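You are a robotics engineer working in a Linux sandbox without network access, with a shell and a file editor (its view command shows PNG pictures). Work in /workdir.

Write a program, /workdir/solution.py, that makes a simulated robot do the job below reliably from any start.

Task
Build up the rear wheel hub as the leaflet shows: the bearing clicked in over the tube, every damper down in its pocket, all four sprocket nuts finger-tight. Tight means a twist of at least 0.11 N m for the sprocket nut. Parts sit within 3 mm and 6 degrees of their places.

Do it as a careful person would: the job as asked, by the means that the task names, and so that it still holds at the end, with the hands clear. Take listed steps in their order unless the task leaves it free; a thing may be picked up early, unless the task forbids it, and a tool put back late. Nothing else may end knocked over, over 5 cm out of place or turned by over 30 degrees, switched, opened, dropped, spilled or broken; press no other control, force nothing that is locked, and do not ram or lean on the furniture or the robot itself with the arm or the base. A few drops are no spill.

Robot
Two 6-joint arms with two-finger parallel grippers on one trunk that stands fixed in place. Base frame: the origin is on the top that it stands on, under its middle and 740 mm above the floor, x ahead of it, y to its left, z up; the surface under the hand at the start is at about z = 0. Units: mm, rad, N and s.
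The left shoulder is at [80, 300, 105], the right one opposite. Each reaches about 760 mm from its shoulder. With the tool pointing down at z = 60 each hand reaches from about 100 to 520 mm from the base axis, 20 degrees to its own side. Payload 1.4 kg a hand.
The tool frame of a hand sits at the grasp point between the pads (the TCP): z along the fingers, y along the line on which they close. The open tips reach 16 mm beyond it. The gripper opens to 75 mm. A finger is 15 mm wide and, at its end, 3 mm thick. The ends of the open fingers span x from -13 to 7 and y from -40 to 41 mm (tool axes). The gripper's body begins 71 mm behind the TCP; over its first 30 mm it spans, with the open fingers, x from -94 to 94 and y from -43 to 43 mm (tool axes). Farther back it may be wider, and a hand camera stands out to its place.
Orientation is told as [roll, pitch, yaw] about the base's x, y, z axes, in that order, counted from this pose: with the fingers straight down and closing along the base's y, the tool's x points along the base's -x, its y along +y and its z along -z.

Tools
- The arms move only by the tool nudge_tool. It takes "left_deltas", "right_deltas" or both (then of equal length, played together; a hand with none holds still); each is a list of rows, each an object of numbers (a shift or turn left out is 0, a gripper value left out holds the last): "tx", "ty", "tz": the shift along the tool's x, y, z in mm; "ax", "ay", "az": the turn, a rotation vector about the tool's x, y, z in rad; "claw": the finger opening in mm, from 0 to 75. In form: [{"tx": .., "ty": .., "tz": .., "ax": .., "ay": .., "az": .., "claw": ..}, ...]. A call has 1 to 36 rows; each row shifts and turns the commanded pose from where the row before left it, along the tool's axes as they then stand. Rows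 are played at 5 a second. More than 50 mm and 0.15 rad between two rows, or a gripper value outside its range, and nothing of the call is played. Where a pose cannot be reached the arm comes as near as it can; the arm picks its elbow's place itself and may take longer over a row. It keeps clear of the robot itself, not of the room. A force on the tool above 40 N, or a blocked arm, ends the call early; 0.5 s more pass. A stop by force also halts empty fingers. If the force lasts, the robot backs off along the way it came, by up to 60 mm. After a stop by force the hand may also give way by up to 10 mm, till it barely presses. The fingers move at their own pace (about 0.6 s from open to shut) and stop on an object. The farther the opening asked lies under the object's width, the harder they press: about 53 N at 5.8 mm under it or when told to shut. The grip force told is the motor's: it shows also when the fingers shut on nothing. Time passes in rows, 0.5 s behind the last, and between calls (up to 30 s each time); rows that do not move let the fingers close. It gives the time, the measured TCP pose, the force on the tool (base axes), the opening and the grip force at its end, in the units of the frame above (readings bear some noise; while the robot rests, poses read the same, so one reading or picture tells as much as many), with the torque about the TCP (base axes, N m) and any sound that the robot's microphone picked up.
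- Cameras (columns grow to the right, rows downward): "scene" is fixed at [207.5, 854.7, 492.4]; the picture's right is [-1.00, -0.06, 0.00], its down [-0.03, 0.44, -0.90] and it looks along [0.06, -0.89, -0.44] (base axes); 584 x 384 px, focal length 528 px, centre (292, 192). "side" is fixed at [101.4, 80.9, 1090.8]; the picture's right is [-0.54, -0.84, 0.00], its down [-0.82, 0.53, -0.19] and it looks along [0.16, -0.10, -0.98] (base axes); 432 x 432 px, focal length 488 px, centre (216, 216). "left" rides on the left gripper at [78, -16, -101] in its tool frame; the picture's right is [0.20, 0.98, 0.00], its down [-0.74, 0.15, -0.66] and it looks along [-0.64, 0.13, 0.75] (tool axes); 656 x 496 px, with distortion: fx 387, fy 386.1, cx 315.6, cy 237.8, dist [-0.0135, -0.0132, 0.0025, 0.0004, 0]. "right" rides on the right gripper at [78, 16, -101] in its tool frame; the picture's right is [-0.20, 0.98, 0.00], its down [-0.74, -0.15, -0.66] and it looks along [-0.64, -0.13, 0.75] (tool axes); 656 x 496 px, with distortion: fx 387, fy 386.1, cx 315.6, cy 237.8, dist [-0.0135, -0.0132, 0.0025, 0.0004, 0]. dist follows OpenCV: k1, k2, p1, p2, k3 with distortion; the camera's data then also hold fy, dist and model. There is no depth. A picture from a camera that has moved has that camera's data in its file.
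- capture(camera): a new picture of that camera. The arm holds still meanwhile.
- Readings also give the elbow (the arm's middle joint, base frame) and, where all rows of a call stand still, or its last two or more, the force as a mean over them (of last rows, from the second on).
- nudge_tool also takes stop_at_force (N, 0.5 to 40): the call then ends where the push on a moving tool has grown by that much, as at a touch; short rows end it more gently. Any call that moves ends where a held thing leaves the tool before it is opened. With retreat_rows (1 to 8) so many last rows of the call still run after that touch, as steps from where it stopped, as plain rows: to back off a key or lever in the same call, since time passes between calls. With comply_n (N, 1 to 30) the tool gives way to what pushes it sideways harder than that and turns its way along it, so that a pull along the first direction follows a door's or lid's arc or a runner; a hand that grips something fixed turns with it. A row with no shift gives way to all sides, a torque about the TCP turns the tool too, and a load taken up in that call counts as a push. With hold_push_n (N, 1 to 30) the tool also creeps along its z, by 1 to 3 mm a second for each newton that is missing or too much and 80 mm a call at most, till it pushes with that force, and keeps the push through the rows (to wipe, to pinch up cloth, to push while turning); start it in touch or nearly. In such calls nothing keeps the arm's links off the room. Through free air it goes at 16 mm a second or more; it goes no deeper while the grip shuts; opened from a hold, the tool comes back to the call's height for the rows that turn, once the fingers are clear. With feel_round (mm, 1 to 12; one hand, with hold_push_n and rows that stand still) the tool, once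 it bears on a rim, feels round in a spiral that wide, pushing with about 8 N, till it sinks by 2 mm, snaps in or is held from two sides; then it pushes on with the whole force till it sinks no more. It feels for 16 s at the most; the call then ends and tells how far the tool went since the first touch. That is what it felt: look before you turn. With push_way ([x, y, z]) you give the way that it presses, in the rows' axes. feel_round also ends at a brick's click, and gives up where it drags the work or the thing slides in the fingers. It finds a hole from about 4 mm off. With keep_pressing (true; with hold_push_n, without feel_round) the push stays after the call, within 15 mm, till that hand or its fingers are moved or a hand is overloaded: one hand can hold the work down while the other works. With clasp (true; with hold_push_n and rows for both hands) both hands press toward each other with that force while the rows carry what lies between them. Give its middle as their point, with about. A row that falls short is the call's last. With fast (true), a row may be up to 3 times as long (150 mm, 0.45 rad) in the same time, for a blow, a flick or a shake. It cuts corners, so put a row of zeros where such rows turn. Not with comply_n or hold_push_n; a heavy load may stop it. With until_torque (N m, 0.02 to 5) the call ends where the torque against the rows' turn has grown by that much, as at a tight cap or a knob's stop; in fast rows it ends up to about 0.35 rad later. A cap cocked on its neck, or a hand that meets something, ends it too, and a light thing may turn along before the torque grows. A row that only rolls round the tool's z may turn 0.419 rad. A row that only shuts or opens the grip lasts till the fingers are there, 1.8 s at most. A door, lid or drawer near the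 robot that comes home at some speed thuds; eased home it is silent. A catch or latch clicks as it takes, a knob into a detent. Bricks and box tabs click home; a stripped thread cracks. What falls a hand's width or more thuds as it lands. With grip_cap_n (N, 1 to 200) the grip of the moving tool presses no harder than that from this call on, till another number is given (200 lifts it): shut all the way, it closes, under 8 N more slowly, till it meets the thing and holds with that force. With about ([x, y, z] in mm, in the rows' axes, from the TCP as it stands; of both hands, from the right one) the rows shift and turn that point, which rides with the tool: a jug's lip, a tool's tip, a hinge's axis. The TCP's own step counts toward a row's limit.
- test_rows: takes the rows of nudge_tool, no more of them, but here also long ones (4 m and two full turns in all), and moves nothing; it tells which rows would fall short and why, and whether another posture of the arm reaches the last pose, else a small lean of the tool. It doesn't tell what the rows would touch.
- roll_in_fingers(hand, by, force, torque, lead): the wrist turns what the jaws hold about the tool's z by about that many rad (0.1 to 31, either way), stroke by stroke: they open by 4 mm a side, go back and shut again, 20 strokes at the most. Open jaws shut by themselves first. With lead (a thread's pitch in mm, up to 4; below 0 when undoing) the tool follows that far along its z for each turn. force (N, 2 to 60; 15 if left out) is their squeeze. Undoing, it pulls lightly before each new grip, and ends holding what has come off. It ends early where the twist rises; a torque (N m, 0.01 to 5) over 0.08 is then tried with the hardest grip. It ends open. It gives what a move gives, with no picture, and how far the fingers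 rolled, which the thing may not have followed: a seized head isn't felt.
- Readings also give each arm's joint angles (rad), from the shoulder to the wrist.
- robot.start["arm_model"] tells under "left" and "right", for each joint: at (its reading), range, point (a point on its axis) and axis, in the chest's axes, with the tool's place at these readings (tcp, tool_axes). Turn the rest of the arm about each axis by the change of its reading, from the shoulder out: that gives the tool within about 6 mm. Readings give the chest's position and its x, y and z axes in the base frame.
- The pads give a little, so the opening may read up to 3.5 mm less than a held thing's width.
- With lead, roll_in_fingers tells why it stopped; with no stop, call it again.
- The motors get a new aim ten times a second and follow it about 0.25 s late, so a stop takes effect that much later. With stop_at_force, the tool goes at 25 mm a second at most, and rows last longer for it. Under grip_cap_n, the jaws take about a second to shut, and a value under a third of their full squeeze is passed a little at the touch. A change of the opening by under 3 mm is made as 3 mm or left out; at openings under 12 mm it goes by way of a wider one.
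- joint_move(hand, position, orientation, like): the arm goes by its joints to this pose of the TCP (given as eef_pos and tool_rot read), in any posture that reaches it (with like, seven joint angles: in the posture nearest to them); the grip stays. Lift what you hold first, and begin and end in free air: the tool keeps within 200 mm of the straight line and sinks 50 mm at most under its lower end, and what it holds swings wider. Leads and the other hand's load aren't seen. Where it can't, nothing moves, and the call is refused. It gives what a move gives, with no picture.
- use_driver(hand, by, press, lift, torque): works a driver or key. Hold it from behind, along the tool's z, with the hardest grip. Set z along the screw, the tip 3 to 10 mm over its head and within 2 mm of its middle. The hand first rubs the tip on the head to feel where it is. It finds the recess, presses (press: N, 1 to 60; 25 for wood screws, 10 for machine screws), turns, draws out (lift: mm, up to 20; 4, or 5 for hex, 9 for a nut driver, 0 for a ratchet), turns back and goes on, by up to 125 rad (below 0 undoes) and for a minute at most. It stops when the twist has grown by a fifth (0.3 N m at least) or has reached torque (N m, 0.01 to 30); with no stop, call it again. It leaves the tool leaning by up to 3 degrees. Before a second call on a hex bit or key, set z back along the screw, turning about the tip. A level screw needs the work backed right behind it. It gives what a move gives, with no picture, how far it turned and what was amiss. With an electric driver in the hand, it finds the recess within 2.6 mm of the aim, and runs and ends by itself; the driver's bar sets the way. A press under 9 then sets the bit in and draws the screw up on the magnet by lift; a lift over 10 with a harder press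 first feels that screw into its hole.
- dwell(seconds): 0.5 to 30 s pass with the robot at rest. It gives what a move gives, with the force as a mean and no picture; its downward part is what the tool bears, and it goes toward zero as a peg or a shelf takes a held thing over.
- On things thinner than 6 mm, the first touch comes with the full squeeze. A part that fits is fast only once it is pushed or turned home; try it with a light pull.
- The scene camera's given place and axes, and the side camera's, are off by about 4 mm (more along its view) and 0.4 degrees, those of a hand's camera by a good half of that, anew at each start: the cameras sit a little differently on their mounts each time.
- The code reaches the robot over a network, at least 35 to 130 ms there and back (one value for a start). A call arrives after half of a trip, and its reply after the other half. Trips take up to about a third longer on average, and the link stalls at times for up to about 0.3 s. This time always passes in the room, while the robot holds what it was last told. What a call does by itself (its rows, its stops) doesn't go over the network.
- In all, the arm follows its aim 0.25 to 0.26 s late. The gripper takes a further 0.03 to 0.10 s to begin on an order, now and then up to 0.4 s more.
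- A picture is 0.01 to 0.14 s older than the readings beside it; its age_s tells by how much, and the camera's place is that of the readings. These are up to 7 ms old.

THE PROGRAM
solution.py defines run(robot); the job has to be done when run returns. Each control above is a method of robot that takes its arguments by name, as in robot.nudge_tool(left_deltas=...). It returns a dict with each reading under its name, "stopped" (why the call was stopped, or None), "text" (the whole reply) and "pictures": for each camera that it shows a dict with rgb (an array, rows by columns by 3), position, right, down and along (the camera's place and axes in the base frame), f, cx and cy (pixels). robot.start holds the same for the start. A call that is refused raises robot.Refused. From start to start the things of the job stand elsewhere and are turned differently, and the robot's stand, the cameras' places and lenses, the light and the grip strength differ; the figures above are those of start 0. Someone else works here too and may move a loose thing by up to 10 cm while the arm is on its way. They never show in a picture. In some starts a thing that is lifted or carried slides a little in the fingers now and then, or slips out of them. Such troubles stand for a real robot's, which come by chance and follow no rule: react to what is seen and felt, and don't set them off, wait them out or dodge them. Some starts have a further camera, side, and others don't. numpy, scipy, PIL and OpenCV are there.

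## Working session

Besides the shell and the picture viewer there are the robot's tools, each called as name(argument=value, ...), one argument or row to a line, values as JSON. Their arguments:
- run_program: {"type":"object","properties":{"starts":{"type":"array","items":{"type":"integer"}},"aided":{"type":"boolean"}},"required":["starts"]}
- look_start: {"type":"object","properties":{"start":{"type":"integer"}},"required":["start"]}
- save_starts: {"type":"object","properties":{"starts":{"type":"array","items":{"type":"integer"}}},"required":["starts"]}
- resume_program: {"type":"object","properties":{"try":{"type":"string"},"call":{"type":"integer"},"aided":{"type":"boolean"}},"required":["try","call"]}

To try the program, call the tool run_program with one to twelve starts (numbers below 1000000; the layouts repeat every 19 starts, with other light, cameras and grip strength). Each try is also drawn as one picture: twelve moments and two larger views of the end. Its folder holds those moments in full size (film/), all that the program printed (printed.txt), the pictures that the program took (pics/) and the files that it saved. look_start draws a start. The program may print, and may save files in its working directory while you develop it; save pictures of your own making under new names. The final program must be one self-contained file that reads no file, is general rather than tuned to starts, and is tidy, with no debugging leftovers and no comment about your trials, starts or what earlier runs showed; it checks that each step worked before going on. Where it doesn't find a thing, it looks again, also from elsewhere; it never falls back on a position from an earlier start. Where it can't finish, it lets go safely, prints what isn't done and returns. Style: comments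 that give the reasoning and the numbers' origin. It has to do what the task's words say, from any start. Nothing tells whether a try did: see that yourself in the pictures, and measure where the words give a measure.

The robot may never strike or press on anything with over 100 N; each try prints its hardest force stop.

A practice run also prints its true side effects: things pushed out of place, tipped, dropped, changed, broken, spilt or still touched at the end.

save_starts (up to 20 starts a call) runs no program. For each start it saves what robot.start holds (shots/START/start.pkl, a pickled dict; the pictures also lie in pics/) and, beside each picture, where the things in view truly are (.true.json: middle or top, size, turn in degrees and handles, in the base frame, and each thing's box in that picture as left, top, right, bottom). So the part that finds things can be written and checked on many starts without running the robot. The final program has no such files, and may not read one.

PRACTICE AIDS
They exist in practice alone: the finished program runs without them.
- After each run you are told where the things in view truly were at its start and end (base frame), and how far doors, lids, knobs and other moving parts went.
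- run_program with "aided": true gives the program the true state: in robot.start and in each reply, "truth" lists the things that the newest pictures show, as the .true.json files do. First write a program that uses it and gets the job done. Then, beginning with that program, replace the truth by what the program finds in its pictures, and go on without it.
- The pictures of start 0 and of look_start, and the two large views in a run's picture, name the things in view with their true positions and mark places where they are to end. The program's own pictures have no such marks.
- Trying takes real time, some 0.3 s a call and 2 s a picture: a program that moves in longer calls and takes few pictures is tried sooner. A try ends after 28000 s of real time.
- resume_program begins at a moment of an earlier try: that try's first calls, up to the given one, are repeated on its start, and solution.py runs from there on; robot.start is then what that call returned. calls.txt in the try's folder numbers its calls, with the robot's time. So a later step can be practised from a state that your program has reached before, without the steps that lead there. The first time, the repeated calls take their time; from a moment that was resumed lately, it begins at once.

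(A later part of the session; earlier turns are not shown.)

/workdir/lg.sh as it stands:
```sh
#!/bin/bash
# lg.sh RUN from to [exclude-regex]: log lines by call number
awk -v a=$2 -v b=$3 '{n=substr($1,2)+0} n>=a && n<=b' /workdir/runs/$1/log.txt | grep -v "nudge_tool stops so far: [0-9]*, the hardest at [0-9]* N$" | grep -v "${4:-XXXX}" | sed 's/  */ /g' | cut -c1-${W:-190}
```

```bash
cd /workdir && for s in 67 75; do echo == $s; ./lg.sh 037_start$s 33 200 "at \[|sightings" | cut -c1-200; done; grep -h "'stand'" runs/037_*/log.txt | grep -c leaflet
```

```text
== 67
[35 236s] see bearing (258, 0.83, False, array([ 0.85, -1.35, 0.41, 4.09, 1.49, 1.26]), 'z', 6.877806031124634)
[38 241s] took bearing 35.9 [-0.11 -0.25 0.13 -0.11 -0.25 0.03]
[40 245s] held bearing 0.55 223 0.69 [ 0.57 0.99 -0. 0.46 0.48 -1.06] 35.9
[40 246s] onward False inf [150. -40. 6.] 0
[51 271s] see bearing (192, 0.83, True, array([ 0.03, -0. , 0. , 3.2 , -0.87, -0.18]), 'z', -0.18374500873105115)
[51 271s] checkpoint bearing
[51 274s] PLAN nut [502. 209. 8.] 99 left lean -102 cost 56.48 False [250. 0. 20.]
[56 285s] other (50, 0.64) (50, 0.64, 99)
[56 285s] see nut (50, 0.64, True, array([ 0.05, -0.27, -4.4 , -1.99, -1.5 , -1.03]), 'z', 8.15890504241462)
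[64 296s] took nut 15.3 [ 0.12 0.15 0.21 -1.42 0.03 -0.58]
[66 300s] held nut 0.56 60 0.71 [-0. 0.5 -0.02 0.01 0.13 -0.04] 15.3
[66 302s] onward False inf [250. 0. 20.] 90
[72 325s] PLAN nut [250. 0. 20.] 89 right lean 54 cost 38.47 False [ 350. -120. 21.]
[77 338s] other (25, 0.53) (32, 0.57, 100)
[77 338s] see nut (25, 0.53, True, array([ 0.21, -0.08, 12.13, -1.29, 1.63, 0.04]), 'z', 20.4623933248486)
[80 345s] took nut 15.3 [ 0.27 0.17 0.31 -0.93 0.82 0.83]
[82 351s] wide 0.36 16 0.48 -> 0.41 17 0.52
[82 351s] held nut 0.36 16 0.48 [-0.64 2.18 -3.63 -2.4 -1.06 -0.32] 15.3
[82 351s] onward False inf [310. 20. 20.] 9
[86 364s] > nudge_tool stopped in row 3 (right hand): the force on the tool passed its limit at 40 N (the readings are from after the stop); the commanded pose is now the measured one
[86 364s] TROUBLE stopped in row 3 (right hand): the force on the tool passed its limit at 40 N (the readings are from after the stop); the commanded pose is now the measured one
[88 371s] onward False inf [310. 20. 20.] 9
[94 385s] PLAN nut [ 202. -209. 7.] 100 right lean 6 cost 59.08 False [ 150. -120. 7.]
[97 393s] other (14, 0.5) (33, 0.64, 100)
[97 393s] see nut (33, 0.64, True, array([ 46.62, 52.01, -107.95, 10.36, -6.15, -0.4 ]), 'z', 8.214474133572255)
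[97 393s] TROUBLE the nut lies otherwise than it seemed
[98 397s] PLAN nut [ 204. -208. 7.] 100 right lean -66 cost 41.49 False [250. 20. 20.]
[99 400s] > test_rows right hand would fall short: row 20, 21, 22 (row 20: the arm would meet the robot's body; short by 4.0 mm and 0.122 rad; no clear posture reaches the last pose from her
[100 400s] > test_rows right hand would fall short: row 22, 23 (row 22: the arm would meet the robot's body; short by 11.0 mm and 0.105 rad; no clear posture reaches the last pose from here;
[101 401s] > test_rows right hand would fall short: row 22, 23, 24 (row 22: the arm would meet the robot's body; short by 3.0 mm and 0.087 rad; no clear posture reaches the last pose from he
[102 401s] > test_rows right hand would fall short: row 23, 24 (row 23: the arm would meet the robot's body; short by 11.0 mm and 0.105 rad; no clear posture reaches the last pose from here;
[103 402s] > test_rows right hand would fall short: row 31, 32 (row 31: the arm would meet the robot's body; short by 10.0 mm and 0.105 rad; no clear posture reaches the last pose from here;
[104 402s] > test_rows right hand would fall short: row 21, 22 (row 21: the arm would meet the robot's body; short by 9.0 mm and 0.175 rad; no clear posture reaches the last pose from here; 
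[105 403s] > test_rows right hand would fall short: row 20, 21, 22 (row 20: the arm would meet the robot's body; short by 4.0 mm and 0.017 rad; no clear posture reaches the last pose from he
[106 404s] > test_rows right hand would fall short: row 19, 20 (row 19: the arm would meet the robot's body; short by 18.0 mm and 0.227 rad; no clear posture reaches the last pose from here;
[107 404s] > test_rows right hand would fall short: row 24, 25 (row 24: the arm would meet the robot's body; short by 15.0 mm and 0.105 rad; no clear posture reaches the last pose from here;
[108 405s] > test_rows right hand would fall short: row 28, 29 (row 28: the arm would meet the robot's body; short by 22.0 mm and 0.279 rad; no clear posture reaches the last pose from here;
[109 406s] > test_rows right hand would fall short: row 19, 20 (row 19: the arm would meet the robot's body; short by 19.0 mm and 0.262 rad; no clear posture reaches the last pose from here;
[110 406s] > test_rows right hand would fall short: row 31, 32, 33 (row 31: the arm would meet the robot's body; short by 3.0 mm and 0.052 rad; no clear posture reaches the last pose from he
[111 407s] > test_rows right hand would fall short: row 21, 22, 23 (row 21: the arm would meet the robot's body; short by 4.0 mm and 0.14 rad; no clear posture reaches the last pose from her
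[112 407s] > test_rows right hand would fall short: row 21, 22 (row 21: the arm would meet the robot's body; short by 11.0 mm and 0.105 rad; no clear posture reaches the last pose from here;
[113 408s] > test_rows right hand would fall short: row 19, 20, 21 (row 19: the arm would meet the robot's body; short by 5.0 mm and 0.14 rad; no clear posture reaches the last pose from her
[114 408s] > test_rows right hand would fall short: row 18, 19, 20, 21 (row 18: the arm would meet the robot's body; short by 2.0 mm and 0.07 rad; no clear posture reaches the last pose from
[115 408s] > test_rows right hand would fall short: row 21, 22 (row 21: the arm would meet the robot's body; short by 11.0 mm and 0.122 rad; no clear posture reaches the last pose from here;
[116 409s] > test_rows right hand would fall short: row 23, 24 (row 23: the arm would meet the robot's body; short by 11.0 mm and 0.105 rad; no clear posture reaches the last pose from here;
[117 409s] > test_rows right hand would fall short: row 22, 23 (row 22: the arm would meet the robot's body; short by 11.0 mm and 0.105 rad; no clear posture reaches the last pose from here;
[118 409s] > test_rows right hand would fall short: row 23, 24 (row 23: the arm would meet the robot's body; short by 11.0 mm and 0.105 rad; no clear posture reaches the last pose from here;
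[119 410s] > test_rows right hand would fall short: row 17, 18, 19, 20 (row 17: the arm would meet the robot's body; short by 3.0 mm and 0.105 rad; no clear posture reaches the last pose fro
[120 410s] > test_rows right hand would fall short: row 25, 26 (row 25: the arm would meet the robot's body; short by 11.0 mm and 0.105 rad; no clear posture reaches the last pose from here;
[121 410s] > test_rows right hand would fall short: row 18, 19, 20, 21 (row 18: the arm would meet the robot's body; short by 2.0 mm and 0.052 rad; no clear posture reaches the last pose fro
[122 411s] > test_rows right hand would fall short: row 16, 17, 18, 19 (row 16: the arm would meet the robot's body; short by 4.0 mm and 0.14 rad; no clear posture reaches the last pose from
[123 411s] > test_rows right hand would fall short: row 19, 20, 21 (row 19: the arm would meet the robot's body; short by 34.0 mm and 0.279 rad; no clear posture reaches the last pose from h
[124 411s] > test_rows right hand would fall short: row 19, 20, 21, 22 (row 19: the arm would meet the robot's body; short by 3.0 mm and 0.087 rad; no clear posture reaches the last pose fro
[125 412s] > test_rows right hand would fall short: row 21, 22, 23, 24, 25, 26, 27, 28 (row 21: the arm would meet the robot's body; short by 19.0 mm and 0.14 rad; no clear posture reaches t
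[125 412s] TROUBLE the right hand has no clear way
[126 416s] PLAN nut [ 204. -208. 7.] 100 right lean -72 cost 41.73 False [250. 20. 21.]
[127 417s] > test_rows right hand would fall short: row 19 (row 19: the arm would meet the robot's body; short by 3.0 mm and 0.087 rad; no clear posture reaches the last pose from here; it d
[128 418s] > test_rows right hand would fall short: row 21 (row 21: the arm would meet the robot's body; short by 5.0 mm and 0.052 rad; no clear posture reaches the last pose from here; it d
[129 418s] > test_rows right hand would fall short: row 20 (row 20: the arm would meet the robot's body; short by 3.0 mm and 0.087 rad; no clear posture reaches the last pose from here; it d
[130 418s] > test_rows right hand would fall short: row 21 (row 21: the arm would meet the robot's body; short by 4.0 mm and 0.035 rad; no clear posture reaches the last pose from here; it d
[131 419s] > test_rows right hand would fall short: row 21 (row 21: the arm would meet the robot's body; short by 3.0 mm and 0.07 rad; no clear posture reaches the last pose from here; it do
[132 419s] > test_rows right hand would fall short: row 22 (row 22: the arm would meet the robot's body; short by 5.0 mm and 0.052 rad; no clear posture reaches the last pose from here; it d
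[133 419s] > test_rows right hand would fall short: row 23 (row 23: the arm would meet the robot's body; short by 3.0 mm and 0.07 rad; no clear posture reaches the last pose from here; it do
[134 420s] > test_rows right hand would fall short: row 24 (row 24: the arm would meet the robot's body; short by 5.0 mm and 0.052 rad; no clear posture reaches the last pose from here; it d
[135 420s] > test_rows right hand would fall short: row 25 (row 25: the arm would meet the robot's body; short by 5.0 mm and 0.052 rad; no clear posture reaches the last pose from here; it d
[136 421s] > test_rows right hand would fall short: row 22 (row 22: the arm would meet the robot's body; short by 4.0 mm and 0.035 rad; no clear posture reaches the last pose from here; it d
[137 421s] > test_rows right hand would fall short: row 24 (row 24: the arm would meet the robot's body; short by 5.0 mm and 0.052 rad; no clear posture reaches the last pose from here; it d
[138 422s] > test_rows right hand would fall short: row 33 (row 33: the arm would meet the robot's body; short by 5.0 mm and 0.052 rad; no clear posture reaches the last pose from here; it d
[139 422s] > test_rows right hand would fall short: row 34 (row 34: the arm would meet the robot's body; short by 5.0 mm and 0.052 rad; no clear posture reaches the last pose from here; it d
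[140 423s] > test_rows right hand would fall short: row 26 (row 26: the arm would meet the robot's body; short by 4.0 mm and 0.035 rad; no clear posture reaches the last pose from here; it d
[141 423s] > test_rows right hand would fall short: row 30 (row 30: the arm would meet the robot's body; short by 4.0 mm and 0.035 rad; no clear posture reaches the last pose from here; it d
[142 424s] > test_rows right hand would fall short: row 34 (row 34: the arm would meet the robot's body; short by 5.0 mm and 0.052 rad; no clear posture reaches the last pose from here; it d
[143 424s] > test_rows right hand would fall short: row 20 (row 20: the arm would meet the robot's body; short by 5.0 mm and 0.052 rad; no clear posture reaches the last pose from here; it d
[144 425s] > test_rows right hand would fall short: row 31 (row 31: the arm would meet the robot's body; short by 5.0 mm and 0.052 rad; no clear posture reaches the last pose from here; it d
[145 425s] > test_rows right hand would fall short: row 24 (row 24: the arm would meet the robot's body; short by 5.0 mm and 0.035 rad; no clear posture reaches the last pose from here; it d
[146 425s] > test_rows right hand would fall short: row 23 (row 23: the arm would meet the robot's body; short by 4.0 mm and 0.035 rad; no clear posture reaches the last pose from here; it d
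[147 426s] > test_rows right hand would fall short: row 24 (row 24: the arm would meet the robot's body; short by 5.0 mm and 0.035 rad; no clear posture reaches the last pose from here; it d
[148 426s] > test_rows right hand would fall short: row 26 (row 26: the arm would meet the robot's body; short by 5.0 mm and 0.035 rad; no clear posture reaches the last pose from here; it d
[149 426s] > test_rows right hand would fall short: row 32 (row 32: the arm would meet the robot's body; short by 5.0 mm and 0.052 rad; no clear posture reaches the last pose from here; it d
[150 427s] > test_rows right hand would fall short: row 33 (row 33: the arm would meet the robot's body; short by 4.0 mm and 0.035 rad; no clear posture reaches the last pose from here; it d
[150 427s] TROUBLE the right hand has no clear way
[151 431s] PLAN nut [ 204. -208. 7.] 100 right lean -78 cost 43.69 False [410. -40. 22.]
[154 439s] other (37, 0.6) (40, 0.62, 100)
[154 439s] see nut (37, 0.6, True, array([-0.01, -0.06, -1.99, -2.67, -3.14, 0.01]), 'z', 8.226977007744383)
[155 441s] > nudge_tool right hand out of reach, approached as far as the arm can: row 2 (row 2: the arm would meet the robot's body; short by 11.0 mm and 0.017 rad)
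[155 441s] TROUBLE the right hand can't get there
[156 445s] PLAN nut [ 201. -211. 7.] 100 right lean -66 cost 39.96 False [410. -40. 21.]
[157 448s] > test_rows right hand would fall short: row 3 (row 3: the arm would meet the robot's body; short by 7.0 mm and 0.105 rad; no clear posture reaches the last pose from here; it doe
[158 449s] > test_rows right hand would fall short: row 5 (row 5: the arm would meet the robot's body; short by 12.0 mm and 0.122 rad; no clear posture reaches the last pose from here; it do
[159 449s] > test_rows right hand would fall short: row 5, 6 (row 5: the arm would meet the robot's body; short by 4.0 mm and 0.035 rad; no clear posture reaches the last pose from here; it 
[160 450s] > test_rows right hand would fall short: row 13, 14 (row 13: the arm would meet the robot's body; short by 5.0 mm and 0.052 rad; no clear posture reaches the last pose from here; 
[161 450s] > test_rows right hand would fall short: row 15, 16 (row 15: the arm would meet the robot's body; short by 6.0 mm and 0.017 rad; no clear posture reaches the last pose from here; 
[162 451s] > test_rows right hand would fall short: row 10, 11 (row 10: the arm would meet the robot's body; short by 5.0 mm and 0.035 rad; no clear posture reaches the last pose from here; 
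[163 451s] > test_rows right hand would fall short: row 11, 12 (row 11: the arm would meet the robot's body; short by 5.0 mm and 0.035 rad; no clear posture reaches the last pose from here; 
[164 451s] > test_rows right hand would fall short: row 10, 11 (row 10: the arm would meet the robot's body; short by 10.0 mm and 0.035 rad; no clear posture reaches the last pose from here;
[165 452s] > test_rows right hand would fall short: row 19, 20 (row 19: the arm would meet the robot's body; short by 7.0 mm and 0.035 rad; no clear posture reaches the last pose from here; 
[166 452s] > test_rows right hand would fall short: row 10, 11 (row 10: the arm would meet the robot's body; short by 6.0 mm and 0.035 rad; no clear posture reaches the last pose from here; 
[167 452s] > test_rows right hand would fall short: row 5 (row 5: the arm would meet the robot's body; short by 9.0 mm and 0.087 rad; no clear posture reaches the last pose from here; it doe
[168 453s] > test_rows right hand would fall short: row 5 (row 5: the arm would meet the robot's body; short by 12.0 mm and 0.122 rad; no clear posture reaches the last pose from here; it do
[169 453s] > test_rows right hand would fall short: row 5, 6 (row 5: the arm would meet the robot's body; short by 4.0 mm and 0.035 rad; no clear posture reaches the last pose from here; it 
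[170 453s] > test_rows right hand would fall short: row 11, 12 (row 11: the arm would meet the robot's body; short by 3.0 mm and 0.052 rad; no clear posture reaches the last pose from here; 
[171 453s] > test_rows right hand would fall short: row 8, 9 (row 8: the arm would meet the robot's body; short by 5.0 mm and 0.052 rad; no clear posture reaches the last pose from here; it 
[172 454s] > test_rows right hand would fall short: row 8, 9 (row 8: the arm would meet the robot's body; short by 5.0 mm and 0.052 rad; no clear posture reaches the last pose from here; it 
[173 454s] > test_rows right hand would fall short: row 13, 14 (row 13: the arm would meet the robot's body; short by 5.0 mm and 0.035 rad; no clear posture reaches the last pose from here; 
[174 454s] > test_rows right hand would fall short: row 6 (row 6: the arm would meet the robot's body; short by 11.0 mm and 0.105 rad; no clear posture reaches the last pose from here; it do
[175 454s] > test_rows right hand would fall short: row 5, 6 (row 5: the arm would meet the robot's body; short by 3.0 mm and 0.017 rad; no clear posture reaches the last pose from here; it 
[176 455s] > test_rows right hand would fall short: row 6, 7 (row 6: the arm would meet the robot's body; short by 4.0 mm and 0.035 rad; no clear posture reaches the last pose from here; it 
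[177 455s] > test_rows right hand would fall short: row 8, 9 (row 8: the arm would meet the robot's body; short by 5.0 mm and 0.052 rad; no clear posture reaches the last pose from here; it 
[178 455s] > test_rows right hand would fall short: row 13, 14 (row 13: the arm would meet the robot's body; short by 3.0 mm and 0.052 rad; no clear posture reaches the last pose from here; 
[179 456s] > test_rows right hand would fall short: row 19, 20 (row 19: the arm would meet the robot's body; short by 5.0 mm and 0.052 rad; no clear posture reaches the last pose from here; 
[180 456s] > test_rows right hand would fall short: row 9, 10 (row 9: the arm would meet the robot's body; short by 5.0 mm and 0.017 rad; no clear posture reaches the last pose from here; it
[181 456s] > test_rows right hand would fall short: row 11, 12 (row 11: the arm would meet the robot's body; short by 7.0 mm and 0.017 rad; no clear posture reaches the last pose from here; 
[182 456s] > test_rows right hand would fall short: row 12, 13 (row 12: the arm would meet the robot's body; short by 17.0 mm and 0.14 rad; no clear posture reaches the last pose from here; 
[182 456s] TROUBLE the right hand has no clear way
[183 461s] PLAN nut [ 201. -211. 7.] 100 right lean -72 cost 40.6 False [250. 20. 21.]
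[186 467s] other (38, 0.64) (43, 0.65, 99)
[186 467s] see nut (38, 0.64, True, array([ 0.08, 0.36, 2.21, 0.74, -0.42, 0.33]), 'z', 8.560682415227781)
[187 468s] > nudge_tool right hand out of reach, approached as far as the arm can: row 1 (row 1: the arm would meet the robot's body; short by 11.0 mm and 0.017 rad)
[187 468s] TROUBLE the right hand can't get there
[188 474s] PLAN nut [ 202. -212. 7.] 100 right lean 60 cost 40.72 False [410. -40. 21.]
[188 476s] TROUBLE the right hand has no clear way
[188 476s] Traceback (most recent call last):
[188 476s] end
== 75
[35 245s] see collar (67, 0.74, True, array([ 0.02, -0.53, 0.31, 0.14, 0.93, 0.64]), 'z', 11.29316678354955)
[39 253s] took collar 20.8 [-0.22 -0.03 -0.18 -0.21 -0.74 0.86]
[41 257s] held collar 0.71 58 0.83 [-0.01 1.93 0.01 0.26 -0.22 -0.89] 20.8
[41 258s] onward False inf [ 290. -100. 26.] 9
[50 277s] see collar (107, 0.86, True, array([ 0.7 , -0.72, 0. , 2.39, 1.95, -0.07]), 'z', 11.928117064513193)
[50 278s] checkpoint collar
[50 278s] checkpoint bearing
[50 278s] checkpoint nut
[50 279s] PLAN damper [ 279. -322. 20.] 27 right lean 0 cost 3.35 True [ -0. -38. 80.]
[53 289s] other (145, 0.6) (145, 0.6, 29)
[53 289s] see damper (145, 0.6, False, array([ 1.47, 2.46, 1.45, -1.14, 4.53, -1.78]), 'z', -6.640348433512803)
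[59 299s] took damper 28.8 [ 0.21 0.15 -0.41 -0.51 -0.32 0.08]
[61 303s] held damper 0.55 203 0.65 [ 0.64 -0.87 -0.51 -2.99 -0.6 0.46] 28.8
[61 304s] onward False inf [ 150. -120. 10.] 0
[67 319s] PLAN damper [509. 2. 19.] 53 left lean -72 cost 13.19 False [ 350. -260. 27.]
[72 334s] other (137, 0.64) (122, 0.57, 33)
[72 334s] see damper (137, 0.64, False, array([-4.01, -6.24, 3.39, -4.18, -1.21, -4.19]), 'z', 39.56314382736786)
[72 334s] TROUBLE the damper lies otherwise than it seemed
[73 340s] PLAN damper [508. 1. 19.] 46 left lean -66 cost 13.58 False [ 290. -240. 27.]
[76 344s] see damper (145, 0.66, False, array([-1.85, -3. , 1.24, -2.36, 0.57, -1.8 ]), 'z', 37.761081737928244)
[83 357s] took damper 28.2 [-0.29 0.34 -0.02 -1.38 -1.03 1.62]
[85 362s] wide 0.32 133 0.57 -> 0.61 247 0.73
[85 362s] held damper 0.61 247 0.73 [-0.07 -6.42 0.6 5.79 1.59 7.82] 28.2
[85 362s] onward False inf [ 350. -260. 25.] 9
[96 384s] see damper (188, 0.7, True, array([ 0.14, -0.29, -0.06, 2.16, -3.32, 2.45]), 'z', 2.4484423910473727)
[99 389s] see damper (193, 0.79, True, array([-0.63, -0.12, -0.14, -0.83, 0.57, 1.51]), 'z', 13.511535543135853)
[99 389s] checkpoint damper
[101 391s] end
0
```

```bash
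cd /workdir && ls && wc -l src/*.py
```

```text
ba1.py
ba2.py
ba3.py
base0.py
base1.py
build.py
cl.py
collect.py
dev
ds.py
ed.py
ef.py
em.py
em2.py
exp_cal.py
fg.py
fg2.py
fg3.py
last.sh
lg.sh
lib.py
lint.py
mont.py
ov.py
pics
runs
sh1.py
sh2.py
shots
solution.py
src
src_035
src_036
src_old
start0
sv.py
t1.py
t10.py
t11.py
t12.py
t13.py
t14.py
t15.py
t16.py
t17.py
t18.py
t19.py
t2.py
t20.py
t21.py
t22.py
t23.py
t24.py
t25.py
t26.py
t27.py
t28.py
t29.py
t3.py
t30.py
t31.py
t4.py
t5.py
t6.py
t7.py
t8.py
t9.py
tr.py
v
   148 src/10_frames.py
   364 src/20_vision.py
   198 src/30_things.py
   258 src/40_arm.py
   174 src/50_landmarks.py
   253 src/55_parts.py
    88 src/60_room.py
   266 src/65_plans.py
   270 src/70_hands.py
   464 src/80_job.py
  2483 total
```

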